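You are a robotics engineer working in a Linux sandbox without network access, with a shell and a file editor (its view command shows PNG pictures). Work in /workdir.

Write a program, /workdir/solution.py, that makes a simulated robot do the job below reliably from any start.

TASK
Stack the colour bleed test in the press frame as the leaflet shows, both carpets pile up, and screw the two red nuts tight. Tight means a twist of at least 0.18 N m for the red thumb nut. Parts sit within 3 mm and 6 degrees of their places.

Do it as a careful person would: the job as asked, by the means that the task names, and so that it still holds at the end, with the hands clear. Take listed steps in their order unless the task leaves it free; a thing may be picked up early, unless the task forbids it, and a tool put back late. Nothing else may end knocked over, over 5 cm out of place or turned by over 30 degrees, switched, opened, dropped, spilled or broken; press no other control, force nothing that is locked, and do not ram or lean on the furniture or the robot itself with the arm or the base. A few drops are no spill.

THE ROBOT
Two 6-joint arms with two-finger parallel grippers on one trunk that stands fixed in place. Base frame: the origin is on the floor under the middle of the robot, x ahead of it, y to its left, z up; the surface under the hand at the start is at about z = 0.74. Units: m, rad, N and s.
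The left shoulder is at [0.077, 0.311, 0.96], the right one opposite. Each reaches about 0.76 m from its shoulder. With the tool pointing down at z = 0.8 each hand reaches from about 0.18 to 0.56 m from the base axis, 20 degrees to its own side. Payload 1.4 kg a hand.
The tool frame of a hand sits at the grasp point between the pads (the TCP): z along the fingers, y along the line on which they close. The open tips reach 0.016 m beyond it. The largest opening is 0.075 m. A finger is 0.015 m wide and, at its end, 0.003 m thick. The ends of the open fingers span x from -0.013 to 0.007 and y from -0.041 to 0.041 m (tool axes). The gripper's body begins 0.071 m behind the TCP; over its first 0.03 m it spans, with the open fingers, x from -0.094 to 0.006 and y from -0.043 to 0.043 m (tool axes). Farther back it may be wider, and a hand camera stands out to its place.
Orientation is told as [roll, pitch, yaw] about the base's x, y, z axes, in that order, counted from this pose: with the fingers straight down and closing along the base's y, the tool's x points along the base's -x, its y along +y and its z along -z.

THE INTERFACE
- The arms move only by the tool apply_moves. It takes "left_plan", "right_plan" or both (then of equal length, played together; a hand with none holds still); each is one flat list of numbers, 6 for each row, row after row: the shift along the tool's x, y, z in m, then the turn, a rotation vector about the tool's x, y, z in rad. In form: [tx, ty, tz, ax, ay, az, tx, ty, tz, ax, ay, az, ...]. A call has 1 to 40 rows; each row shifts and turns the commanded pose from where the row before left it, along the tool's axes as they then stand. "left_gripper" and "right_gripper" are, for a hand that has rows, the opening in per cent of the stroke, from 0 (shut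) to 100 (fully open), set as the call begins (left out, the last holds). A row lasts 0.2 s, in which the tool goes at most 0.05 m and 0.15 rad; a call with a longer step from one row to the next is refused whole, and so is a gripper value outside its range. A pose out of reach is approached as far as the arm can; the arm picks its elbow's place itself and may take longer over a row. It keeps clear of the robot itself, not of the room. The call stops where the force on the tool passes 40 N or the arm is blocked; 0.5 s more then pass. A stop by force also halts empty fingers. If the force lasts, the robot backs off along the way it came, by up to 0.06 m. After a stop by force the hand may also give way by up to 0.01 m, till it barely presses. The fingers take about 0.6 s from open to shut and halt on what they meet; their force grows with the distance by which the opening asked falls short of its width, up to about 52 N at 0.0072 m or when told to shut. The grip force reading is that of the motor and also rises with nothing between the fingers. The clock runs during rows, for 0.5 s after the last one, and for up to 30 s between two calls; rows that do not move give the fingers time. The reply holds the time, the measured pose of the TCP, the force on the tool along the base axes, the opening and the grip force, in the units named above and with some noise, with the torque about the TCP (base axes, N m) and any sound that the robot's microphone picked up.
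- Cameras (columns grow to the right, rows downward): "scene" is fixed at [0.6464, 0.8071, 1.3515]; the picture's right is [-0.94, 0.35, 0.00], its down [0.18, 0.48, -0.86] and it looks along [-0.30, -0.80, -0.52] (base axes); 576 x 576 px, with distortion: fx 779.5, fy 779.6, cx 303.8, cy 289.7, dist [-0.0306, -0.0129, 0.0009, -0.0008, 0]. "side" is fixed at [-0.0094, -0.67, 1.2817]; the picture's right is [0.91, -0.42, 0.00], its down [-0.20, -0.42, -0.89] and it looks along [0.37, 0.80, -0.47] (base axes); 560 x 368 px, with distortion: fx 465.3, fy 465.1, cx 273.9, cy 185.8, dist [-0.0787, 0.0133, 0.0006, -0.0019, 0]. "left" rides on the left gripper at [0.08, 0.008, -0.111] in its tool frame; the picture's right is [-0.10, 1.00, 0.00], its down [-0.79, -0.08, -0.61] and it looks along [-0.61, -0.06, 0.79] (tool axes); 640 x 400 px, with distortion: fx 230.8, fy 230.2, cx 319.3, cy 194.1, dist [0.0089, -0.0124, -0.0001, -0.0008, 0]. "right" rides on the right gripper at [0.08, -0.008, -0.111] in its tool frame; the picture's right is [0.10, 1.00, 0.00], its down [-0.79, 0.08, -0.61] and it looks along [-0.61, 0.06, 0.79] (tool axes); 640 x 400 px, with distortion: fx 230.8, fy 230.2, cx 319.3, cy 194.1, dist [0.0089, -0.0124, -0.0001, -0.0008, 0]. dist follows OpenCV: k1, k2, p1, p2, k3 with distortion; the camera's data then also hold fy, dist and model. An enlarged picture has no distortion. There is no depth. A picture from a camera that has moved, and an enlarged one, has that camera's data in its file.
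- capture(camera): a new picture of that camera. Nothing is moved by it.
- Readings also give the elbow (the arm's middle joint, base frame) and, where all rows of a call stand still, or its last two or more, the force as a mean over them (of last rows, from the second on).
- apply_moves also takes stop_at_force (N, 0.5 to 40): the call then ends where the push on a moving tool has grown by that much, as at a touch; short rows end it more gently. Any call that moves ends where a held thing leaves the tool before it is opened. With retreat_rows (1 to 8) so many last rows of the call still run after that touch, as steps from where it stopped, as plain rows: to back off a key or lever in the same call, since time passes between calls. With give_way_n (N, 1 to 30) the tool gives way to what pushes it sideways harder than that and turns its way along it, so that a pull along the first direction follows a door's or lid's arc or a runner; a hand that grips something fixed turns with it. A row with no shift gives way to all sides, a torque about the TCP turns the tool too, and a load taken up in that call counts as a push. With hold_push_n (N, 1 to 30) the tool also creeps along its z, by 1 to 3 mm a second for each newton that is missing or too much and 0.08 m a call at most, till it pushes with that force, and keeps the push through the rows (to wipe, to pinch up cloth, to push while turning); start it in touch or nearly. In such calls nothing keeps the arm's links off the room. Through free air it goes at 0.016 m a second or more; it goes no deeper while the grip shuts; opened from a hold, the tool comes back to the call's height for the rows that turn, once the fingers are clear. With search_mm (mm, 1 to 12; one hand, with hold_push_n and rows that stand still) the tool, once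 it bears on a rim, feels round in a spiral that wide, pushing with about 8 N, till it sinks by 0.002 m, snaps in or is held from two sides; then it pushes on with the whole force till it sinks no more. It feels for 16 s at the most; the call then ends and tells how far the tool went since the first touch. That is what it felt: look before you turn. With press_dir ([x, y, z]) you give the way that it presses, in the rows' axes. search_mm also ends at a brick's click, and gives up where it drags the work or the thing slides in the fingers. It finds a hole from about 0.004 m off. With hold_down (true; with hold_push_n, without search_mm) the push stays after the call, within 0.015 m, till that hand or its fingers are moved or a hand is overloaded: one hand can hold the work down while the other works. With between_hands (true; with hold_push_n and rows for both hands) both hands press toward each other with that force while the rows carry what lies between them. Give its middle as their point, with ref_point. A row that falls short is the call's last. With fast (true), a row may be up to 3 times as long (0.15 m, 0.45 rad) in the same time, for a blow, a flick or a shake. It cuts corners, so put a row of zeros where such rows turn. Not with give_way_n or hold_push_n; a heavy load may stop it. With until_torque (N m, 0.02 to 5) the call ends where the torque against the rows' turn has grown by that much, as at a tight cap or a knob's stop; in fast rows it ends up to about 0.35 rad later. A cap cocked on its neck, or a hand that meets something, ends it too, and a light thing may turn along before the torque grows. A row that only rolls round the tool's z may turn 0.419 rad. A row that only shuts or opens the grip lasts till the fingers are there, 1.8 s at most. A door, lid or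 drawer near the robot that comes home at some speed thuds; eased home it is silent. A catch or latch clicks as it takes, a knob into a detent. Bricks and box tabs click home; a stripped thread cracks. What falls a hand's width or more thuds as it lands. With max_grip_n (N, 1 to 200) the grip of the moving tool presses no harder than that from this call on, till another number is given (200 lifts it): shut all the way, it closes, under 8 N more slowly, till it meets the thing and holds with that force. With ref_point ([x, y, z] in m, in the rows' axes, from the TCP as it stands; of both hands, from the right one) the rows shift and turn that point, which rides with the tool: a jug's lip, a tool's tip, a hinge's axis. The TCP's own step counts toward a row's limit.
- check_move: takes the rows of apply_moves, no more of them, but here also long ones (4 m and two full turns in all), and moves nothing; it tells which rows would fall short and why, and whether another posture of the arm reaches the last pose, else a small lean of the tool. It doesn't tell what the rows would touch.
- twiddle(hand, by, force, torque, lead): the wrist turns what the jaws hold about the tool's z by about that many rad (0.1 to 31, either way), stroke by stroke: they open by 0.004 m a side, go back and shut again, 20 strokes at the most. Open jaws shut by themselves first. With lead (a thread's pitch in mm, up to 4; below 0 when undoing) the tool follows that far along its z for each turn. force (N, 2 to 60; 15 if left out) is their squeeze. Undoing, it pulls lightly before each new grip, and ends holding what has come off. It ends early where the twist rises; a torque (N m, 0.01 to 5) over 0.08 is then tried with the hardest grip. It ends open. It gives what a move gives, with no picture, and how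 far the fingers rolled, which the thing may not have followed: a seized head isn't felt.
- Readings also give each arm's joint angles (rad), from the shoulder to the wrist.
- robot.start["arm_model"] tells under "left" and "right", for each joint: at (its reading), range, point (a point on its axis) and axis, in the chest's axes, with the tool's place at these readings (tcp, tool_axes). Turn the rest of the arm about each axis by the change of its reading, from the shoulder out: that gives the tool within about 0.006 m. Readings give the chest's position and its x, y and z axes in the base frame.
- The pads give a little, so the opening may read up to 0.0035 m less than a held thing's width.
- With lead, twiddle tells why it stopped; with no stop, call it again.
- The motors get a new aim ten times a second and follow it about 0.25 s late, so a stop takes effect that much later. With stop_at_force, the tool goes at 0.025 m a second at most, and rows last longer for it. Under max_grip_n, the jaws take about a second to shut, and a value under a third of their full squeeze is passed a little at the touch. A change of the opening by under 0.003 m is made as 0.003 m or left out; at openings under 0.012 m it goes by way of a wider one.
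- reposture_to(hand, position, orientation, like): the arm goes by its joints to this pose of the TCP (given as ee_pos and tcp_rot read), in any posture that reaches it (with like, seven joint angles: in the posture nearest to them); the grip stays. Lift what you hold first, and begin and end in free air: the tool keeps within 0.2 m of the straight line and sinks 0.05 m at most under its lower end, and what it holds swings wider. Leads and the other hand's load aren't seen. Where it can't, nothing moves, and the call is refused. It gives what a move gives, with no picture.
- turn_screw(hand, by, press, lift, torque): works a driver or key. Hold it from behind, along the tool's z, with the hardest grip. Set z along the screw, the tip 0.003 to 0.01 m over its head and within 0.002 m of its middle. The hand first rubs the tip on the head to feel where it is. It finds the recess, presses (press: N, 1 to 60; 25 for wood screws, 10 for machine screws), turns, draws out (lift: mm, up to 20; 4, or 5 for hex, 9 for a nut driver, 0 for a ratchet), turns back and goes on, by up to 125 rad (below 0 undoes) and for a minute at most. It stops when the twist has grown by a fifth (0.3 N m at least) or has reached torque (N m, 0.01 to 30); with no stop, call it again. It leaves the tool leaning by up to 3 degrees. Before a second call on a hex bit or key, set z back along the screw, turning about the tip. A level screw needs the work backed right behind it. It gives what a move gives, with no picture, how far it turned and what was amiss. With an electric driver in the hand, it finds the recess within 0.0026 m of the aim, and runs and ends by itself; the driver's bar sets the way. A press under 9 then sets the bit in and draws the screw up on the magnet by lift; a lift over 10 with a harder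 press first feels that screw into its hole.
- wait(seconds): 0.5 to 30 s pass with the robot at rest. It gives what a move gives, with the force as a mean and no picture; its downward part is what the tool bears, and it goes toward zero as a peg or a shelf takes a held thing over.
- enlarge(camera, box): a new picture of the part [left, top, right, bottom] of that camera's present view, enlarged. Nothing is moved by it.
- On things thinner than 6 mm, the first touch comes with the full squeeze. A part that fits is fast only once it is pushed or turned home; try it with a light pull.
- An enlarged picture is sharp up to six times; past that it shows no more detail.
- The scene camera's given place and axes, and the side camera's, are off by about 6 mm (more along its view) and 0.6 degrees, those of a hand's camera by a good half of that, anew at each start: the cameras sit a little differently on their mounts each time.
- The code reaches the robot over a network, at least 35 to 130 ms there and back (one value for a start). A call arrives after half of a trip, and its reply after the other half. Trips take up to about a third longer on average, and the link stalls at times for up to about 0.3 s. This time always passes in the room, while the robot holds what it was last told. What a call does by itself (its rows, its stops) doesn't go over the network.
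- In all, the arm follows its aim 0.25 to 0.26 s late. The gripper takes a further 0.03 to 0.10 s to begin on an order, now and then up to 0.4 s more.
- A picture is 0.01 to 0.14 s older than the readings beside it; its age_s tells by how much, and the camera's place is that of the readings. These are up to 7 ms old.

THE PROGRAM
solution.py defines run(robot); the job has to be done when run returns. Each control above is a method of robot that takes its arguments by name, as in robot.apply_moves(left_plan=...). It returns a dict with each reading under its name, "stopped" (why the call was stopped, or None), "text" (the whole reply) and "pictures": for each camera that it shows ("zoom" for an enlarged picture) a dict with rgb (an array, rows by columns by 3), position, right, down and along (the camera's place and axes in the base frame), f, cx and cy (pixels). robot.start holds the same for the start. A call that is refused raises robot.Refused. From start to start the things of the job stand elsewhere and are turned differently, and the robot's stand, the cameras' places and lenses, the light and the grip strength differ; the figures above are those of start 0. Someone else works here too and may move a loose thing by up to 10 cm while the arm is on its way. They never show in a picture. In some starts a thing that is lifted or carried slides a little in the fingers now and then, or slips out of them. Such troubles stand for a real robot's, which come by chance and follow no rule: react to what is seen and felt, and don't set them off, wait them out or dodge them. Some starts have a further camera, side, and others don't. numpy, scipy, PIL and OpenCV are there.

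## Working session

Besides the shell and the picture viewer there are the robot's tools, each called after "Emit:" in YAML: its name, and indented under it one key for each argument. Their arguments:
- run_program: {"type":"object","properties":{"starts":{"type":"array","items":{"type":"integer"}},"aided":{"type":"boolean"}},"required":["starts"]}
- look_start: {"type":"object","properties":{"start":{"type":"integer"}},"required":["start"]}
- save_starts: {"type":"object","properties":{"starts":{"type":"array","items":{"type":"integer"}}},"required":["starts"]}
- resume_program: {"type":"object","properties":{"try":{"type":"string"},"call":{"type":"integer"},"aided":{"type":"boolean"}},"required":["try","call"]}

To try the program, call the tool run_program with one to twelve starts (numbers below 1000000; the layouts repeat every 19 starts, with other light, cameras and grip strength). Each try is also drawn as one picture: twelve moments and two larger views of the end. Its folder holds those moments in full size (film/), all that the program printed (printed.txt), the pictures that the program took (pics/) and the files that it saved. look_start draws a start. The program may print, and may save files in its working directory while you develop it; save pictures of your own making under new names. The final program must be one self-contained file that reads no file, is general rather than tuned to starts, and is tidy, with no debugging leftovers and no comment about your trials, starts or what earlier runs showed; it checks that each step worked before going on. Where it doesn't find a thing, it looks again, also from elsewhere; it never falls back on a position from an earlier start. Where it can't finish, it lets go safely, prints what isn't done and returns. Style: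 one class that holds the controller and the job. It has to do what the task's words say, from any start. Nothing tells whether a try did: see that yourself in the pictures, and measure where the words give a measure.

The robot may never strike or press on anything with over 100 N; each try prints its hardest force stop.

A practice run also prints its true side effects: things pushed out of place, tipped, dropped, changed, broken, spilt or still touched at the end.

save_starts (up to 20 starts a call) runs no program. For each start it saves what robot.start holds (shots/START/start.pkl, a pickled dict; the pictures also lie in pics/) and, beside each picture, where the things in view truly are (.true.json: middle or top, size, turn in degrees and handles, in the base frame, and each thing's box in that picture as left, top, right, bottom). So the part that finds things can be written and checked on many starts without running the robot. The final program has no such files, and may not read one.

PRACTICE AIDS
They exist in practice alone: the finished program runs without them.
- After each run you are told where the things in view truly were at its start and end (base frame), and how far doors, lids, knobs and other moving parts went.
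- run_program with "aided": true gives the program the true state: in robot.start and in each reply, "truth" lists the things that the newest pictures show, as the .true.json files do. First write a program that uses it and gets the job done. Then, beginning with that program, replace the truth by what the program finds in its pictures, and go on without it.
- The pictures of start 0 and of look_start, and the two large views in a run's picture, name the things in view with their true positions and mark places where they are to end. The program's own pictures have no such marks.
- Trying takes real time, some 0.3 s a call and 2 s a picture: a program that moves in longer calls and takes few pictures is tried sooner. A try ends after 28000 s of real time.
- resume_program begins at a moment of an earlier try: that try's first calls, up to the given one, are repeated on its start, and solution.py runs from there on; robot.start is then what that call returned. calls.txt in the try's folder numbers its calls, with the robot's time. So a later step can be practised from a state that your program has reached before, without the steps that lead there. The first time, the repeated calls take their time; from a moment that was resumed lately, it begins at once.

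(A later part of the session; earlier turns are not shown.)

```bash
cd /workdir && cat job_b.py job_c.py
```

```text
    # ---------------------------------------------------------------------------------------- planning

    def obstacles(self, without=None):
        return self.parts(without) + self.leaflet + self.rails + [self.table]

    def arm_of(self, hand):
        """A hand with its wrist and forearm, as obstacles for the other hand."""
        elbow, wrist, swivel = forward(hand.arm, hand.joints)[1][2:5]
        return [(hand_shape(hand.opening), self.tool(hand))] + [
            (LINK, pose(place)) for place in [*np.linspace(elbow, wrist, 3), swivel]]

    def room(self, hand, joints, shape, scene):
        """The least gap from a hand's shape and its wrist to a scene and to the trunk, for each of some postures."""
        read, points, _ = forward(hand.arm, joints)
        wrist = [distance(other, carry(inverse(place), points[:, 2:])) - WRIST_RADIUS for other, place in scene]
        trunk = clearance(shape, read, [self.trunk], 0.07) - 0.016
        return np.min([clearance(shape, self.tool(hand, joints), scene), trunk, *wrist], 0)

    def strain(self, hand, tools, opening, thing, rise):
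        """How awkward each tool pose, and rising from it, is for reach and for room; infinite where it cannot be done."""
        flat = tools.reshape(-1, 4, 4)
        joints = self.aim(hand, np.stack([flat, raised(flat, rise)]))
        able = within_reach(hand.arm, joints, 0.03).all(0)
        slack = np.minimum(joints - hand.arm.limits[:, 0], hand.arm.limits[:, 1] - joints).min(-1)
        slack = np.minimum(slack, joints[..., 2] - 0.42).min(0)
        gaps = np.zeros(len(flat))
        if able.any():
            gaps[able] = self.room(hand, joints[0, able], hand_shape(opening, cut=0.011), self.obstacles(thing))
            gaps[able] = np.minimum(gaps[able], self.room(hand, joints[1, able], hand_shape(opening), []))
        cost = 0.06 / np.clip(slack, 0.01, 0.4) + 0.006 / np.clip(gaps, 0.001, 0.015)
        return np.where(able & (gaps > 0.002), cost, np.inf).reshape(tools.shape[:-2])

    def grasps(self, thing, source, rolls):
        """Tool poses about a thing, by yaw along the first axis, and how unusual each is.

        From a rest the finger tips reach below the thing, so that it cannot slide out of them.
        """
        part = thing.kind
        on_rest = clearance(thing.shape, raised(source, -0.004)[None], self.rails) < 0
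        yaws, tilts, shifts, rolls = np.meshgrid(part.grip_yaws, np.radians(np.arange(-20, 46, 5)), part.grip_shifts,
                                                 np.radians(rolls if on_rest else [0]), indexing='ij')
        feet = (-0.0025 if on_rest else part.grip_foot) + np.maximum(0.006 * np.sin(tilts), -0.004 * np.sin(tilts))
        tips = pose(np.stack([shifts, 0 * shifts, feet], -1)) @ turn(0, rolls) @ hand_pose((0, 0, 0), 0.0, tilts)
        return turn(2, yaws) @ tips @ pose((-0.001, 0, -TIP)), (tilts - 0.3) ** 2 + (shifts / 0.03) ** 2 + (rolls / 0.2) ** 2

    def plan(self, thing, source, target, entry, rolls=(0,)):
        """The easiest hand and grasp that take a thing from one pose to another, or None.

        A symmetric thing may arrive in several ways; `spin` tells which.
        """
        part, plans = thing.kind, []
        grasps, habit = self.grasps(thing, source, rolls)
        for hand in self.hands:
            taking = habit + self.strain(hand, source @ grasps, min(part.width + 0.02, OPENING), thing, part.hover)
            if np.isinf(taking).all():
                continue
            leaving = self.strain(hand, raised(target @ grasps, 0.003), part.width + 0.014, thing, entry + 0.022)
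            for k in range(part.symmetry):
                spin = turn(2, 2 * np.pi * k / part.symmetry)
                cost = taking + np.roll(leaving, -k * len(grasps) // part.symmetry, 0) + 0.15 * abs(offset(target @ spin, source)[5])
                best = np.unravel_index(cost.argmin(), cost.shape)
                plans.append(SimpleNamespace(cost=cost[best], hand=hand, grasp=grasps[best], spin=spin))
        return min((plan for plan in plans if np.isfinite(plan.cost)), key=lambda plan: plan.cost, default=None)

    def free_spots(self, thing, near):
        """Poses on the table with room round them, the nearest to some pose first."""
        x, y, yaw = np.meshgrid(np.arange(0.26, 0.52, 0.02), np.arange(-0.3, 0.31, 0.02), np.arange(8) * np.pi / 4)
        spots = pose(np.stack([x, y, np.full(x.shape, TABLE)], -1).reshape(-1, 3)) @ turn(2, yaw.ravel())
        spots = spots[clearance(thing.shape, spots, self.parts(thing) + self.leaflet + self.rails) > 0.025]
        return spots[np.argsort(np.linalg.norm(offset(spots, near) * [1, 1, 0, 0, 0, 0.05], axis=1))]

    def route(self, hand, goal):
        """Joint readings that lead to a pose by two waypoints, with the hand and what it holds kept clear.

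        Plain arches are tried first, the lowest first; then the waypoints are moved about at random.
        """
        ends, random = np.array([self.tool(hand), goal]), np.random.default_rng(0)
        scene = self.obstacles(hand.held) + self.arm_of(self.other(hand))
        limits = np.maximum(hand.arm.limits + [0.02, -0.02], [[-9], [-9], [0.45], [-9], [-9], [-9]])
        best = SimpleNamespace(lack=np.inf)
        for trial in range(70):
            if trial < 8:
                shifts = np.outer(np.maximum(0, ends[:, 2, 3].min() + 0.025 * trial - ends[:, 2, 3]), UP)
            else:
                shifts = random.normal(best.shifts, 0.02) if trial % 2 else random.normal(0.07 * UP, 0.04, (2, 3))
            knots = np.clip(self.aim(hand, np.array([ends[0], *pose(shifts) @ ends, goal])), *limits.T)
            joints = np.vstack([knots[:1], paced(hand.arm, knots, 0.015)])
            tools, gaps = self.tool(hand, joints), self.room(hand, joints, hand_shape(hand.opening), scene)
            if hand.held:
                gaps = np.minimum(gaps, clearance(hand.held.shape, tools @ hand.grip, scene + [self.trunk]))
            away = np.linalg.norm(tools[:, None, :2, 3] - ends[:, :2, 3], axis=2)
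            wanted = np.minimum(0.02 if hand.held else 0.03, (gaps[[0, -1]] - 0.004 + 0.2 * away).min(1))
            lacks = np.maximum(0, wanted - gaps) / (np.maximum(gaps, 0) + 0.005)
            if lacks.sum() < best.lack:
                best = SimpleNamespace(lack=lacks.sum(), worst=lacks.max(), shifts=shifts, knots=knots)
            if best.lack < 0.002 * trial ** 1.5 + 0.01:
                break
        if best.worst > 2:
            raise Trouble(f'the {hand.name} hand has no clear way')
        return best.knots[1:]

    def move(self, hand, goal, **options):
        self.follow(hand, self.route(hand, goal), **options)
        if np.linalg.norm(offset(self.tool(hand), goal)[:3]) > 0.025:
            raise Trouble(f'the {hand.name} hand was stopped on its way')

    def park(self, hand):
        if not hand.parked:
            self.move(hand, hand_pose((0.24, 0.40 * hand.side, 0.98), 0.3 * hand.side))
            hand.parked = True

    def travel(self, hand, goal, **options):
        """Goes to a pose in free air, with the other hand out of the way."""
        self.park(self.other(hand))
        self.move(hand, goal, **options)

    def post_witness(self, hand, thing, place):
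        """Brings the other hand's camera to where it best shows how far a thing is from this hand's camera."""
        witness, scene = self.other(hand), self.obstacles() + self.arm_of(hand)
        bearing, span, aside, tilt = (a.ravel() for a in np.meshgrid(
            np.radians(np.arange(60, 181, 20)) * witness.side, (0.23, 0.28, 0.33, 0.38), (-0.7, 0, 0.7), np.radians([0, 20, 40])))
        eyes = np.c_[place[:2, 3] + span[:, None] * np.c_[np.cos(bearing), np.sin(bearing)], place[2, 3] + 0.09 + 0.3 * span]
        tools = hand_pose(eyes, bearing + np.pi + aside, tilt) @ pose(-witness.mount[:3, 3])
        joints = self.aim(witness, tools)
        able = within_reach(witness.arm, joints) & (self.room(witness, joints, hand_shape(OPENING), scene) > 0.04)
        sight, merits = (place - self.tool(hand) @ hand.mount)[:3, 3], []
        view = prepared(self.robot.start['pictures'][witness.name], None, None)
        for tool in tools[able]:
            view.camera, view.blinds = tool @ witness.mount, self.blinds() + [(hand_shape(OPENING, 0.01), tool)]
            _, slopes, weights = outlines([view], thing.shape, place, self.parts(thing))
            merits.append(weights @ (slopes[:, :3] @ sight) ** 2 * outlines([view], FRAME.shape, self.frame, [])[2].sum())
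        if merits:
            self.move(witness, tools[able][np.argmax(merits)], opening=OPENING)

    # --------------------------------------------------------------------------------------- measuring

    def locate(self, hand, thing, shift, turned):
        """Looks for a lying thing near its noted place, and notes its pose."""
        view = self.close_up(hand, thing.shape, thing.pose, 2 * shift)
        found = fit([view], thing.shape, thing.pose, self.parts(thing), spread([shift, shift, 0.002], [0.001, 0.001, turned]))
        if found.score < 0.6:
            raise Trouble(f'the {thing.kind.name} is not where it was')
        thing.pose = found.pose

    def sight_frame(self, hand, shift):
        """A close view of the frame and of what is held over it, and the frame's fit to that view."""
        shown = [(FRAME.shape, self.frame)] + [(h.held.shape, self.place_of(h.held)) for h in self.hands if h.held]
        view = self.snap(hand, np.vstack([carry(place, box_around(points_of(shape), 0.004)) for shape, place in shown]))
        return view, fit([view], FRAME.shape, self.frame, self.parts(FRAME), spread([shift] * 3, [3 * shift] * 3))

    def frame_views(self, hand, shift):
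        """Views from a hand and from its witness, tied together by the frame so that the arms' errors drop out."""
        view, found = self.sight_frame(hand, shift)
        self.frame_lost = found.score < 0.55
        if self.frame_lost:
            raise Trouble('the press frame is not seen in its place')
        self.frame, views = found.pose, [view]
        if not self.other(hand).parked:
            view, found = self.sight_frame(self.other(hand), 0.004)
            view.camera = self.frame @ inverse(found.pose) @ view.camera
            views += [view] * int(found.score > 0.55)
        return views

    def watch(self, hand, shift):
        """Measures the frame, and how the held thing sits in the fingers: as before, unless it has clearly slid or swung."""
        views, thing = self.frame_views(hand, shift), hand.held
        axes = turn(2, heading(self.tool(hand)))[:3, :3]
        kept, slid = (fit(views, thing.shape, self.place_of(thing), self.parts(thing), spread(shifts, turns, axes))
                      for shifts, turns in (([0.0007] * 3, [0.003, 0.003, 0.008]), ([0.003, 0.001, 0.004], [0.02, 0.08, 0.04])))
        found = slid if slid.score > kept.score + 0.04 else kept
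        if found.score < 0.55:
            raise Trouble(f'the {thing.kind.name} is not seen in the fingers')
        hand.grip = inverse(self.tool(hand)) @ found.pose

    def misfit(self, thing, place):
        """How far a thing at some pose is from its seat: aside, upward, and by its lean at the ends."""
        error = inverse(self.frame @ thing.target) @ place
        return SimpleNamespace(aside=np.hypot(*error[:2, 3]), height=error[2, 3],
                               lean=lean(error) * abs(points_of(thing.shape)[:, :2]).max())

    def crooked(self, thing):
        """The poses of a thing that has one end on its seat and the other caught on the guides or on a stud."""
        length = 2 * points_of(thing.shape)[:, 1].max()
        return [self.frame @ raised(thing.target, thing.entry / 2) @ turn(0, way * np.arcsin(thing.entry / length))
                for way in (1, -1) if thing.kind.symmetry == 2]

    def inspect(self, hand, thing):
        """Measures where a thing lies in the frame, and notes it as seated if it is."""
        views, seat = self.frame_views(hand, 0.003), self.frame @ thing.target
        for guesses in ([seat], [seat, raised(seat, thing.entry)] + self.crooked(thing)):
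            found = best_of(fit(views, thing.shape, guess, self.parts(thing), spread([0.0015] * 3, [0.02] * 3)) for guess in guesses)
            misfit = self.misfit(thing, found.pose)
            if found.score > 0.55 and misfit.aside < 0.003 and -0.004 < misfit.height < 0.0035 - misfit.lean:
                thing.seat = thing.target
                return
        thing.pose = found.pose if found.score > 0.55 else thing.pose
        raise Trouble(f'the {thing.kind.name} does not lie right')

    # ---------------------------------------------------------------------------------------- handling

    def pick(self, thing, plan):
        hand, part = plan.hand, thing.kind
        self.travel(hand, raised(thing.pose @ plan.grasp, part.hover), opening=part.width + 0.02)
        self.locate(hand, thing, 0.005, 0.06)
        self.descend(hand, raised(thing.pose @ plan.grasp, part.hover - 0.02))
        self.locate(hand, thing, 0.002, 0.02)
        goal = thing.pose @ plan.grasp
        for height in (0.01, 0.004, 0):
            self.descend(hand, raised(goal, height))
        self.squeeze(hand, 0, max_grip_n=part.grip_force)
        if not -0.008 < hand.opening - part.width < 0.003:
            raise Trouble(f'the fingers did not close on the {part.name}')
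        if part is FELT_PAD:
            thing.shape = felt_shape(hand.opening + 0.0003)
        thing.pose = thing.pose @ inverse(plan.spin)
        hand.held, hand.payload, hand.grip = thing, part.mass, inverse(self.tool(hand)) @ thing.pose
        hand.grip[1, 3] = 0
        self.follow(hand, self.aim(hand, raised(goal, 0.03)), 0.01)

    def overhang(self, hand):
        """How far the finger tips reach below the held thing."""
        return max(0.0, -carry(inverse(hand.grip), finger_tips(hand.opening))[:, 2].min())

    def over(self, hand, height):
        """The tool's pose that has the held thing some height over its seat in the frame."""
        return self.frame @ raised(hand.held.target, height) @ inverse(hand.grip)

    def held_misfit(self, hand):
        return self.misfit(hand.held, self.place_of(hand.held))

    def line_up(self, hand):
        """Brings the held thing by sight to just above the guides, studs or peg that are to take it."""
        entry = hand.held.entry
        self.watch(hand, 0.005)
        for heights in ((0.016, 0.011), (0.01, 0.008), (0.007, 0.006)):
            for height in heights:
                self.descend(hand, self.over(hand, entry + height), 0.8)
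            self.watch(hand, 0.002)
            if self.held_misfit(hand).aside < 0.0025:
                break
        for height in (0.007, 0.0045, 0.003, 0.0025, 0.002, 0.0015):
            self.descend(hand, self.over(hand, entry + height))
            if height < 0.004 and self.held_misfit(hand).aside < 0.0008:
                break

    def lower(self, hand):
        """Glides down with the held thing, wiggling where it catches, and checks that it has gone into its place."""
        thing, low = hand.held, self.overhang(hand)
        first = max(thing.entry - 0.003, low)
        for height in np.linspace(first, low - 0.0015, 2 + int((first - low) / 0.007)):
            for radius in (0.003, 0.004, 0.005, 0.005, None):
                self.descend(hand, self.over(hand, height), 0.4, 0.004)
                if self.held_misfit(hand).height < max(height, low) + 0.0025:
                    break
                if radius is None:
                    raise Trouble(f'the {thing.kind.name} does not go down into its place')
                self.wiggle(hand, radius)
        self.watch(hand, 0.002)
        misfit = self.held_misfit(hand)
        if misfit.aside > 0.003 or misfit.height + misfit.lean > self.overhang(hand) + 0.005:
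            raise Trouble(f'the {thing.kind.name} has caught on its way down')

    def lift_clear(self, hand, opening=None):
        """Takes the push off, opens the fingers if told to, and draws them straight up."""
        self.follow(hand, hand.joints, 0.005)
        if opening:
            self.squeeze(hand, opening)
        self.follow(hand, self.aim(hand, raised(self.tool(hand), 0.05)), 0.012)

    def insert(self, hand):
        thing = hand.held
        self.travel(hand, self.over(hand, thing.entry + 0.025), speed=0.02)
        self.post_witness(hand, thing, self.frame @ raised(thing.target, thing.entry))
        try:
            self.line_up(hand)
            self.lower(hand)
        except Trouble:
            if hand.held:
                raise
        if hand.held:
            self.forget_held(hand)
        self.lift_clear(hand, thing.kind.width + 0.014)
        self.inspect(hand, thing)

    def set_down(self, hand, spot):
        """Lays the held thing down outside the frame."""
        low = self.overhang(hand)
        self.travel(hand, raised(spot, low + 0.025) @ inverse(hand.grip), speed=0.02)
        for height in (0.012, 0.004, 0, -0.002):
            self.descend(hand, raised(spot, low + height) @ inverse(hand.grip))
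        thing = self.forget_held(hand)
        thing.pose = levelled(thing.pose, spot[2, 3])
        self.lift_clear(hand, thing.kind.width + 0.014)

    def put_aside(self, hand):
        """Lays the held thing on a free spot nearby, or else back where it came from."""
        thing = hand.held
        spots = self.free_spots(thing, self.place_of(thing))[:600]
        tools = raised(spots, self.overhang(hand) + 0.003) @ inverse(hand.grip)
        cost = self.strain(hand, tools, thing.kind.width + 0.014, thing, 0.04) + np.arange(len(spots)) / 300
        self.set_down(hand, spots[cost.argmin()] if np.isfinite(cost).any() else thing.pose)
```

```bash
cd /workdir && cat job_d.py devbase.py mk.sh full.py lg.sh; cat e16.py
```

```text
    # --------------------------------------------------------------------------------------- searching

    def look_around(self, hand, place):
        """Yields views of a place's surroundings from high above it."""
        bearing = np.degrees(np.arctan2(*(place - hand.arm.points[0])[1::-1])) * hand.side
        for yaw, tilt in ((0, -10), (75, 10), (-75, 10)):
            if self.station(hand, [*place[:2], TABLE], bearing + yaw, tilt, (0.16, 0, 0.19)):
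                yield self.overview(hand)

    def views_from(self, place):
        """Yields views, first round a place and then all over the table."""
        hands = sorted(self.hands, key=lambda hand: -hand.side * place[1])
        yield from self.look_around(hands[0], place)
        for hand in hands:
            yield from self.tour(hand)

    def fallen(self, thing):
        """Where a thing comes to rest if it falls straight down from its noted pose."""
        places = raised(levelled(thing.pose, TABLE), np.arange(max(thing.pose[2, 3] - TABLE, 0) + 0.003, -0.001, -0.001))
        touching = clearance(thing.shape, places, self.obstacles(thing)) < 0.0005
        return places[touching.argmax() if touching.any() else -1]

    def search(self, thing):
        """Finds a thing that is not where it should be: near where it was last, in the frame, or anywhere on the table."""
        last, views = [] if thing.pose is None else [self.fallen(thing), thing.pose], []
        for view in self.views_from((last + [self.frame])[0][:3, 3]):
            views.append(view)
            flat = self.likely_places(thing, views, thing.kind.feet)
            guesses = [(place, 0.001) for place in flat] + [(place, 0.08) for place in flat + last + self.crooked(thing)]
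            fits = [fit(views[-2:], thing.shape, place, self.parts(thing), spread([0.004, 0.004, 0.001 + tip / 30], [tip, tip, 0.05]))
                    for place, tip in guesses * (len(views) > 1)]
            best = best_of(found for found in fits if shows(views, thing.kind, found.pose))
            if best.score > 0.6:
                thing.pose, thing.lost = best.pose, False
                return
        raise Trouble(f'the {thing.kind.name} is nowhere to be seen')

    # -------------------------------------------------------------------------------------------- nuts

    def stud_foot(self, nut):
        return pose(carry(self.frame, np.array([[0, nut.target[1, 3], BAR_TOP]]))[0])

    def plan_strokes(self, nut):
        """The hand, and its poses about the stud's foot on the bar, that give the longest clockwise stroke."""
        yaws, tilts = np.meshgrid(np.radians(np.arange(180, -180, -5)), np.radians(np.arange(-10, 46, 5)))
        grasps = hand_pose((0, 0, 0), yaws, tilts) @ pose((0.005, 0, 0.012 - TIP))
        grasps = raised(grasps, 0.005 - carry(grasps, finger_tips(NUT.width))[..., 2].min(-1))
        tools, plans = (self.stud_foot(nut) @ grasps).reshape(-1, 4, 4), []
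        scene = [item for item in self.parts() if item[0] is LOAD.shape] + self.leaflet
        for hand in self.hands:
            joints = self.aim(hand, np.stack([tools, raised(tools, 0.03)]))
            gaps = np.min([self.room(hand, joints[0], hand_shape(NUT.width + wider), scene) for wider in (0, 0.016)], 0)
            able = (within_reach(hand.arm, joints, 0.08).all(0) & (gaps > 0.006)).reshape(yaws.shape)
            for row, allowed, room in zip(grasps, able, gaps.reshape(yaws.shape)):
                for first in np.flatnonzero(allowed):
                    span = (first + np.arange(np.argmin(np.r_[np.roll(allowed, -first)[:37], False]))) % len(row)
                    plans.append(SimpleNamespace(hand=hand, grasps=row[span], merit=len(span) * min(room[span].min(), 0.012) ** 0.3))
        best = max(plans, key=lambda plan: plan.merit, default=None)
        if best is None or len(best.grasps) < 8:
            raise Trouble('no hand can turn the thumb nut')
        return best

    def screw(self, nut, turns):
        """Turns a nut stroke by stroke, till it has made so many turns in all or is tight. Tells whether it is tight."""
        plan = self.plan_strokes(nut)
        hand, wide = plan.hand, NUT.width + 0.016
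        self.travel(hand, raised(self.stud_foot(nut) @ plan.grasps[0], 0.04), opening=wide)
        self.frame_views(hand, 0.004)
        tools, bias = self.stud_foot(nut) @ plan.grasps, np.zeros(3)
        pace = offset(tools[0], tools[1])[5] / (2 * np.pi)
        for height in (0.025, 0.012, 0.004, 0):
            self.descend(hand, raised(tools[0], height))
        while True:
            self.squeeze(hand, 0, max_grip_n=40)
            if abs(hand.opening - NUT.width) > 0.005:
                raise Trouble('the fingers did not close on the thumb nut')
            path = self.aim(hand, pose(bias) @ tools)[:2 + int(max(turns - nut.turns, 0) / pace)]
            self.follow(hand, path[1:], until_torque=TIGHT)
            tight = 'torque' in (self.reading['stopped'] or '')
            reached = abs(path[:, 5] - hand.joints[5]).argmin()
            nut.turns += reached * pace
            if tight or nut.turns >= turns or reached == 0:
                self.lift_clear(hand, wide)
                return tight and self.is_down(hand, nut)
            self.squeeze(hand, wide)
            self.follow(hand, path[reached::-1])
            bias += 0.6 * offset(tools[0], self.tool(hand))[:3]

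    def is_down(self, hand, nut):
        """Whether the picture shows a nut down on the bar."""
        views = self.frame_views(hand, 0.003)
        guess = self.frame @ raised(nut.target, (BAR_TOP - THREAD_TOP) / 2)
        found = fit(views, nut.shape, guess, self.parts(nut), spread([0.0004, 0.0004, 0.004], [0.001] * 3))
        return found.score > 0.5 and found.pose[2, 3] < guess[2, 3]

    def tighten(self):
        """Runs both nuts down evenly, so that the bar stays level, and tightens them in turn till neither gives."""
        nuts, firm = self.things[-2:], 0
        for visit in range(2 * ATTEMPTS):
            nut = nuts[visit % 2]
            before = nut.turns
            try:
                tight = self.screw(nut, FREE_TURNS + 0.3 * visit if visit < 2 else max(nut.turns, FREE_TURNS) + 1)
                firm = (firm if nut.turns - before < 0.15 else 0) + 1 if tight else 0
            except Trouble as trouble:
                firm = 0
                self.regroup(trouble)
            if firm == 2:
                return
        raise Trouble('the thumb nuts are not both tight')

    # ----------------------------------------------------------------------------------------- the job

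    def relay(self, thing):
        """Moves a thing that no hand can take straight to its seat to a spot on the table from where one can."""
        target = self.frame @ thing.target
        for spot in self.free_spots(thing, thing.pose)[:1500:25]:
            plan = self.plan(thing, spot, target, thing.entry) and self.plan(thing, thing.pose, spot, 0.0, (0, 7, -7, 13, -13))
            if plan:
                self.pick(thing, plan)
                return self.set_down(plan.hand, spot)

    def fetch(self, thing):
        """Takes a thing in a hand that can seat it."""
        if thing.lost:
            self.search(thing)
        for _ in range(2):
            plan = self.plan(thing, thing.pose, self.frame @ thing.target, thing.entry)
            if plan:
                self.pick(thing, plan)
                return plan.hand
            self.relay(thing)
        raise Trouble(f'no hand can bring the {thing.kind.name} to its place')

    def holder(self, thing):
        return next((hand for hand in self.hands if hand.held is thing), None)

    def regroup(self, trouble):
        """After a mishap, draws low hands straight up, and looks for the frame if that was missed."""
        print(f'Mishap: {trouble}.')
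        for hand in self.hands:
            self.note(hand, self.robot.wait(seconds=0.5))
            if self.tool(hand)[2, 3] < TABLE + 0.13:
                with suppress(Trouble):
                    self.lift_clear(hand, None if hand.held else hand.opening + 0.014)
        if self.frame_lost:
            found = self.find_frame(next(hand for hand in self.hands if not hand.held))
            self.frame, self.frame_lost = levelled(found, TABLE), False

    def install(self, thing):
        """Brings a part to its seat. After a mishap it is tried again, with a fresh grasp every second time."""
        misses = 0
        for _ in range(ATTEMPTS):
            try:
                if misses > 1:
                    self.put_aside(self.holder(thing))
                    misses = 0
                return self.insert(self.holder(thing) or self.fetch(thing))
            except Trouble as trouble:
                self.regroup(trouble)
                thing.lost = not self.holder(thing)
                misses = 0 if thing.lost else misses + 1
        raise Trouble(f'the {thing.kind.name} is not in its place')

    def withdraw(self):
        """Lays down what is still held and takes both hands away."""
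        for hand in 2 * self.hands:
            try:
                if hand.held:
                    self.put_aside(hand)
                self.park(hand)
            except Trouble as trouble:
                self.frame_lost = False
                self.regroup(trouble)

    def run(self):
        try:
            self.survey()
            for thing in self.things:
                self.install(thing)
            self.tighten()
            print('The test is stacked and both thumb nuts are tight.')
        except Trouble as trouble:
            missing = [thing.kind.name for thing in self.things if thing.seat is None]
            print(f'Not done: {trouble}. Left to do: {", ".join(missing + ["tightening the nuts"])}.')
        self.withdraw()


# ---- dev only
import pickle,time,traceback,sys
np.set_printoptions(precision=4,suppress=True,linewidth=220)
def say(*a): print(*a,file=open('out.txt','a'))
class Spy:
    def __init__(s,robot): s.r=robot; s.start=robot.start; s.Refused=robot.Refused; s.n=0; s.t=0; s.last=None; s.log=[]; s.truth=robot.start.get('truth')
    def __getattr__(s,name):
        def call(**k):
            r=getattr(s.r,name)(**k); s.n+=1; s.last=r; s.t=r.get('t',s.t)
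            if 'truth' in r: s.truth=r['truth']
            s.log.append((name,k,{a:b for a,b in r.items() if a not in('pictures','text')}))
            if r.get('stopped') or 'out of reach' in r['text'] or 'sound' in r['text'] or 'heard' in r['text'] or 'leant' in r['text']:
                say('  !!',s.n,name,[l for l in r['text'].split('\n') if not l.startswith(('left_','right_','chest','t:','truth')) and 'joints allow' not in l])
            return r
        return call
_fit=fit
PARTS=[k[0] for k in STACK]; KINDS=[FRAME,LEAFLET]+PARTS; NAMES={id(k.shape):k.name for k in KINDS}
def fit(views,shape,guess,others,doubt):
    m=_fit(views,shape,guess,others,doubt); counts=[]
    for view in views:
        if not hasattr(view,'n'): continue
        if not hasattr(view,'im'): view.im=view.rgb.copy(); view.k=0
        line=outline(view,shape,m.pose,others); counts.append(len(line.spots))
        if len(line.spots) and len(views)<3:
            o,me=edge_candidates(edge_strengths(line,5)); odds=(me*np.exp(-.5*(o/.875)**2)).sum(1)
            for u,od in zip(line.spots,odds): cv2.circle(view.im,tuple((u*16).astype(int)),10,(0,255,0) if od>.1 else (255,0,255),-1,cv2.LINE_AA,4)
            view.k+=1; cv2.putText(view.im,'%d: %.2f'%(view.n,m.score),(3,14*view.k),0,.5,(255,255,0),1)
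            cv2.imwrite('v%04d.jpg'%view.n,view.im[:,:,::-1])
    if counts: say('    fit',[v.n for v in views][-3:],NAMES.get(id(shape),'?'),'%.2f'%m.score,counts[-3:],(offset(m.pose,guess)*1e3).round(1))
    return m
class Dev(BleedTestJob):
    def __init__(s,robot):
        super().__init__(Spy(robot)); s.views=[]
    def snap(s,hand,points=None):
        v=super().snap(hand,points); v.n=s.robot.n
        p=s.robot.last['pictures'][hand.name if points is None else 'zoom']
        s.views.append(dict(n=v.n,hand=hand.name,joints=hand.joints,ways=hand.ways,payload=hand.payload,opening=hand.opening,camera=v.camera,tool=s.tool(hand),focal=v.focal,centre=v.centre,full=points is None,truth=s.robot.last.get('truth'),tag=getattr(s,'tag',''),
            jpg=cv2.imencode('.jpg',v.rgb,[1,97])[1],frame=s.frame,hands=[(h.opening,s.tool(h),h.parked) for h in s.hands],places=[s.place_of(t) for t in s.things],held=[i for i,t in enumerate(s.things) if s.holder(t)],caller=[f.name for f in traceback.extract_stack()[-8:]]))
        return v
    def descend(s,hand,goal,*a,**k):
        super().descend(hand,goal,*a,**k); m=s.held_misfit(hand) if hand.held else None
        say('    step',s.robot.n,'err',(offset(s.tool(hand),goal)*1e3).round(1),'lag',(offset(s.read_pose(hand),hand.command)*1e3).round(1)[:3],'h %.1f'%(m.height*1e3) if m else '')
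    def squeeze(s,hand,*a,**k):
        super().squeeze(hand,*a,**k); say('    squeeze',s.robot.n,hand.opening,s.reading[hand.name+'_grasp_force'])
    def wiggle(s,hand,radius):
        a=s.tool(hand); super().wiggle(hand,radius); say('    WIGGLE',s.robot.n,radius,(offset(s.tool(hand),a)*1e3).round(1))
    def vs_truth(s,thing,place,what=''):
        T=s.robot.truth or []; F=[t for t in T if t['name']=='press frame']; key=thing.kind.name.split()[-1 if thing.kind in(BAR,LOAD,NUT) else 0 if thing.kind is not FELT_PAD else 1]
        C=[t for t in T if key in t['name'] and 'strip' not in t['name'] and (key not in('red','blue') or 'specimen' in t['name'])]
        if F and C:
            Fp=pose([*F[0]['centre'][:2],.74])@turn(2,np.radians(F[0]['yaw']+90)); Fp=Fp if abs(offset(Fp,s.frame)[5])<1.5 else Fp@turn(2,np.pi)
            mine=inverse(s.frame)@place@pose((0,0,C[0]['size'][2]/2)); t=min(C,key=lambda t:np.linalg.norm(carry(inverse(Fp),np.array([t['centre']]))[0]-mine[:3,3])); c=carry(inverse(Fp),np.array([t['centre']]))[0]
            say('    TRUTH',what,thing.kind.name,'true',(c*1e3).round(1),t['yaw'],t['tilt'],'mine-true',((mine[:3,3]-c)*1e3).round(1),'yaw %.1f tilt %.1f'%((np.degrees(heading(mine))+90)%180-180,np.degrees(lean(mine))))
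    def watch(s,hand,*a,**k):
        super().watch(hand,*a,**k); s.vs_truth(hand.held,s.place_of(hand.held),'watch'); s.views[-1].update(result=s.place_of(hand.held),frame2=s.frame)
    def survey(s):
        super().survey(); s.dump('survey'); say('SURVEY',s.robot.n,s.frame[:3,3],[None if t.pose is None else t.pose[:2,3].round(3).tolist() for t in s.things])
    def install(s,t):
        i=[x is t for x in s.things].index(True); s.tag=i; say('PART',i,t.kind.name,s.robot.n,s.robot.t); super().install(t); s.dump(f'p{i}'); say('DONE',i,'call',s.robot.n)
    def pick(s,t,p):
        g=t.pose@p.grasp; say('  PICK',p.hand.name,'cost %.1f yaw %d tilt %d'%(p.cost,np.degrees(np.arctan2(-g[1,0],-g[0,0])),np.degrees(np.arcsin(-g[2,0]))),'shift',p.grasp[:3,3]); super().pick(t,p)
    def post_witness(s,h,t,p):
        super().post_witness(h,t,p); w=s.other(h); say('  WITNESS',s.robot.n,not w.parked,((s.tool(w)@w.mount-s.frame)[:3,3]*1e3).round())
    def misfit(s,t,p):
        m=super().misfit(t,p)
        if sys._getframe(1).f_code.co_name=='inspect': say('    MISFIT %.1f %.1f %.1f'%(m.aside*1e3,m.height*1e3,m.lean*1e3)); s.vs_truth(t,p,'END')
        return m
    def regroup(s,trouble):
        say('  REGROUP',s.robot.n,repr(trouble)); super().regroup(trouble)
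    def search(s,t):
        try: super().search(t); s.vs_truth(t,t.pose,'FOUND')
        finally: s.dump(f's{s.robot.n}')
    def screw(s,t,turns):
        tight=super().screw(t,turns); k,r=[(k,r) for n,k,r in s.robot.log if 'until_torque' in k][-1]; h='left' if 'left_plan' in k else 'right'
        say('  SCREW',s.robot.n,h,tight,'%.2f'%t.turns,r[h+'_moment']); return tight
    def tighten(s):
        s.tag=9; say('PART',9,'tighten',s.robot.n,s.robot.t); super().tighten(); say('DONE',9,'call',s.robot.n)
    def is_down(s,h,t):
        r=super().is_down(h,t); say('  DOWN',r,[(x['centre'],x['yaw'],x['tilt']) for x in s.robot.truth or [] if x['name'] in('red thumb nut','press frame','pressure bar')]); return r
    def dump(s,name='state'):
        pickle.dump(dict({k:v for k,v in s.__dict__.items() if k not in('robot','views')},n=s.robot.n,start={k:v for k,v in s.robot.start.items()}),open(name+'.pkl','wb'))
    def finish_log(s):
        pickle.dump(s.views,open('views.pkl','wb')); pickle.dump(s.robot.log,open('log.pkl','wb'))
    def restore(s,path):
        d=pickle.load(open(path,'rb')); s.robot.n=d.pop('n'); s.robot.start=d.pop('start'); s.__dict__.update(d)
        for t,k in zip(s.things,PARTS): t.kind=k; t.shape=t.shape if any(h.held is t for h in s.hands) else k.shape
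    @classmethod
    def resumed(cls,robot,path):
        s=cls.__new__(cls); s.robot=Spy(robot); s.views=[]; s.restore(path); return s
def guarded(job,body):
    t=time.time()
    try: body(job)
    except BaseException as e:
        say(traceback.format_exc()); print('EXC',repr(e)[:200])
    say('real',round(time.time()-t),'cpu',round(time.process_time()),'sim',job.robot.t,'calls',job.robot.n); job.finish_log()
#!/bin/bash
cd /workdir; cat core.py job_*.py devbase.py "$@" > solution.py; cat core.py job_*.py > lib.py; python -c "import solution"
def run(robot): guarded(Dev(robot),Dev.run)
#!/bin/bash
# lg.sh run part  -> compact log of one part
awk -v p="$2" '/^PART/{on=($2==p)} on' /workdir/runs/$1/out.txt | sed -e 's/ lag \[[^]]*\]//' -e 's/  */ /g' -e 's/\[ /[/g' -e 's/press frame/frame/' | cut -c1-${3:-150}
def body(job):
    t=job.things[5]; hand=job.hands[0]; e=t.entry
    def rec(tag):
        q=np.delete(job.reading['left_joint angles'],2)*1e3; c=joints_for(hand.arm,hand.command)*1e3
        say('X',tag,'c',(c-c0).round(1)[:5],'q',(q-q0).round()[:5],'ik',(hand.joints*1e3-j0).round(1)[:5],'p',((job.read_pose(hand)-p0)[:3,3]*1e3).round(1),job.reading['left_tcp_rot'],job.reading['left_force'])
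    job.follow(hand,job.aim(hand,job.over(hand,e+.05)),.01); job.follow(hand,job.aim(hand,job.over(hand,e+.03)),.01)
    q0=np.delete(job.reading['left_joint angles'],2)*1e3; c0=joints_for(hand.arm,hand.command)*1e3; j0=hand.joints*1e3; p0=job.read_pose(hand)
    for i in range(12): job.note(hand,job.robot.wait(seconds=.5)); rec('wait')
    for i in range(12): job.send(hand,hand.command[None]); rec('zero')
    for way in (-1,1):
        for i in range(16): job.send(hand,raised(hand.command,way*.001)[None]); rec('z')
    for j in (2,1,3):
        for way in (1,-1,-1,1):
            for i in range(7): job.send(hand,forward(hand.arm,joints_for(hand.arm,hand.command)+way*.003*np.eye(6)[j])[0][None]); rec('J%d'%(j+1))
def run(robot): guarded(Dev.resumed(robot,'/workdir/runs/026_start11/bar.pkl'),body)
```

```bash
cd /workdir; grep -l search_mm *.py old/v1/* 2>/dev/null
```

```text
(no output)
```

```bash
cd /workdir && ls runs; for s in 1 4 11 12; do echo == $s; grep -E "^PART|REGROUP|WIGGLE|PICK" runs/025_start$s/out.txt | cut -c1-140 | awk '/WIGGLE/{w++; next} {if(w) print "   wiggles", w; w=0; print}' ; done
```

```text
001_start0
003_start0
004_start0
005_start0
006_start0
006_start12
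006_start15
006_start2
007_start0
007_start2
008_start2
009_start2
009_start5
010_start0
010_start1
010_start12
010_start15
010_start2
010_start3
010_start4
010_start5
010_start6
010_start7
010_start8
010_start9
011_start0
011_start1
011_start10
012_start0
012_start1
012_start10
013_start0
014_start0
015_start0
016_start0
017_start0
018_start0
019_start0
020_start0
021_start0
022_start0
023_start1
023_start11
023_start12
023_start15
023_start2
023_start3
023_start4
023_start5
023_start6
023_start7
023_start8
023_start9
024_start0
025_start1
025_start11
025_start12
025_start4
026_start11
027_start11
028_start11
== 1
PART 0 red carpet 93 117.7
  PICK left cost 1.4 yaw -84 tilt 19 shift [0.     0.0045 0.0149]
   wiggles 4
PART 1 white felt 147 203.5
  PICK left cost 1.3 yaw -80 tilt 19 shift [0.     0.0045 0.0149]
PART 2 amber plate 193 262.1
  PICK right cost 1.4 yaw 88 tilt 19 shift [-0.     -0.0045  0.0149]
   wiggles 2
PART 3 blue carpet 245 336.3
  PICK right cost 1.3 yaw 96 tilt 14 shift [-0.     -0.0032  0.0148]
   wiggles 1
PART 4 white felt 295 401.8
  PICK left cost 1.3 yaw -88 tilt 19 shift [0.     0.0045 0.0149]
PART 5 pressure bar 339 459.5
  PICK right cost 1.1 yaw 43 tilt 14 shift [-0.0027 -0.0016  0.0303]
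   wiggles 3
PART 6 press load 393 538.4
  PICK right cost 1.1 yaw 0 tilt 14 shift [-0.0032  0.      0.0293]
   wiggles 3
PART 7 thumb nut 454 627.1
  PICK right cost 1.1 yaw 0 tilt 25 shift [-0.0059  0.      0.0215]
PART 8 thumb nut 498 687.8
  PICK right cost 1.1 yaw 89 tilt 14 shift [-0.     -0.0032  0.0213]
   wiggles 1
PART 9 tighten 546 750.6
== 4
PART 0 red carpet 98 125.1
  PICK left cost 1.4 yaw -108 tilt 14 shift [0.     0.0032 0.0148]
   wiggles 1
PART 1 white felt 144 196.3
  PICK left cost 1.3 yaw -108 tilt 10 shift [0.     0.0018 0.0145]
PART 2 amber plate 187 258.5
  PICK right cost 1.3 yaw 99 tilt 5 shift [-0.     -0.0004  0.014 ]
PART 3 blue carpet 234 324.3
  PICK right cost 1.3 yaw 104 tilt 5 shift [-0.     -0.0004  0.014 ]
PART 4 white felt 278 390.0
  PICK left cost 1.3 yaw -112 tilt 5 shift [0.     0.0004 0.014 ]
PART 5 pressure bar 318 449.7
  PICK left cost 1.6 yaw 55 tilt -19 shift [0.0045 0.0045 0.0291]
PART 6 press load 368 519.9
  PICK left cost 1.1 yaw -105 tilt 14 shift [0.0008 0.0031 0.0293]
   wiggles 4
  REGROUP 414 Trouble('the press load does not go down into its place')
PART 7 thumb nut 450 643.4
  PICK left cost 1.2 yaw 15 tilt 10 shift [-0.0017 -0.0005  0.021 ]
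   wiggles 1
PART 8 thumb nut 498 713.7
  PICK right cost 1.1 yaw 59 tilt 25 shift [-0.0029 -0.0051  0.0215]
PART 9 tighten 542 770.6
== 11
PART 0 red carpet 92 115.4
  PICK left cost 1.3 yaw -56 tilt 19 shift [0.     0.0045 0.0149]
   wiggles 1
PART 1 white felt 140 179.8
  PICK left cost 1.4 yaw -56 tilt 14 shift [0.     0.0032 0.0148]
PART 2 amber plate 184 236.5
  PICK right cost 1.4 yaw 68 tilt 14 shift [-0.     -0.0032  0.0148]
PART 3 blue carpet 227 293.9
  PICK right cost 1.4 yaw 71 tilt 14 shift [-0.     -0.0032  0.0148]
PART 4 white felt 272 351.6
  PICK left cost 1.3 yaw -60 tilt 5 shift [0.     0.0004 0.014 ]
PART 5 pressure bar 314 408.9
  PICK left cost 1.1 yaw -96 tilt 14 shift [0.     0.0032 0.0303]
   wiggles 2
  REGROUP 359 Trouble('the pressure bar has caught on its way down')
   wiggles 4
  REGROUP 393 Trouble('the pressure bar does not go down into its place')
  PICK left cost 1.2 yaw -134 tilt 14 shift [0.     0.0032 0.0303]
   wiggles 5
  REGROUP 448 Trouble('the pressure bar does not go down into its place')
   wiggles 4
  REGROUP 479 Trouble('the pressure bar does not go down into its place')
  PICK left cost 1.2 yaw -135 tilt 14 shift [0.     0.0032 0.0303]
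   wiggles 4
PART 6 press load 557 838.8
  PICK right cost 1.1 yaw 29 tilt 25 shift [-0.0051 -0.0029  0.0295]
PART 7 thumb nut 602 896.0
  PICK left cost 1.1 yaw 0 tilt 14 shift [-0.0032  0.      0.0213]
PART 8 thumb nut 644 953.8
  PICK right cost 1.1 yaw 89 tilt 14 shift [-0.     -0.0032  0.0213]
   wiggles 2
PART 9 tighten 694 1018.1
== 12
PART 0 red carpet 99 125.9
  PICK right cost 3.4 yaw 124 tilt 40 shift [-0.     -0.0095  0.0143]
   wiggles 1
PART 1 white felt 151 203.1
  PICK left cost 1.3 yaw -56 tilt 10 shift [0.     0.0018 0.0145]
PART 2 amber plate 193 261.1
  PICK right cost 1.3 yaw 99 tilt 5 shift [-0.     -0.0004  0.014 ]
PART 3 blue carpet 238 325.7
  PICK right cost 1.3 yaw 104 tilt 14 shift [-0.     -0.0032  0.0148]
PART 4 white felt 282 389.8
  PICK left cost 1.4 yaw -52 tilt 5 shift [0.     0.0004 0.014 ]
PART 5 pressure bar 325 447.3
  PICK left cost 1.9 yaw 31 tilt -19 shift [0.0045 0.0045 0.0291]
PART 6 press load 374 523.0
  PICK right cost 1.1 yaw 89 tilt 14 shift [-0.     -0.0032  0.0293]
PART 7 thumb nut 421 586.9
  PICK right cost 1.2 yaw 59 tilt 29 shift [-0.0036 -0.0062  0.0214]
  REGROUP 425 Trouble('the thumb nut is not where it was')
  PICK left cost 1.4 yaw -61 tilt 40 shift [-0.0048  0.0082  0.0208]
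PART 8 thumb nut 480 673.4
  REGROUP 480 Trouble('no hand can bring the thumb nut to its place')
  REGROUP 489 Trouble('no hand can bring the thumb nut to its place')
  PICK left cost 1.1 yaw -75 tilt 13 shift [-0.0008  0.0031  0.0213]
  REGROUP 501 Trouble('the thumb nut is not where it was')
  REGROUP 522 Trouble('no hand can bring the thumb nut to its place')
  PICK left cost 1.2 yaw -105 tilt 13 shift [0.0008 0.0031 0.0213]
  REGROUP 535 Trouble('the thumb nut is not where it was')
  REGROUP 555 Trouble('no hand can bring the thumb nut to its place')
  REGROUP 564 Trouble('no hand can bring the thumb nut to its place')
  PICK left cost 1.1 yaw -75 tilt 13 shift [-0.0008  0.0031  0.0213]
  REGROUP 576 Trouble('the thumb nut is not where it was')
```

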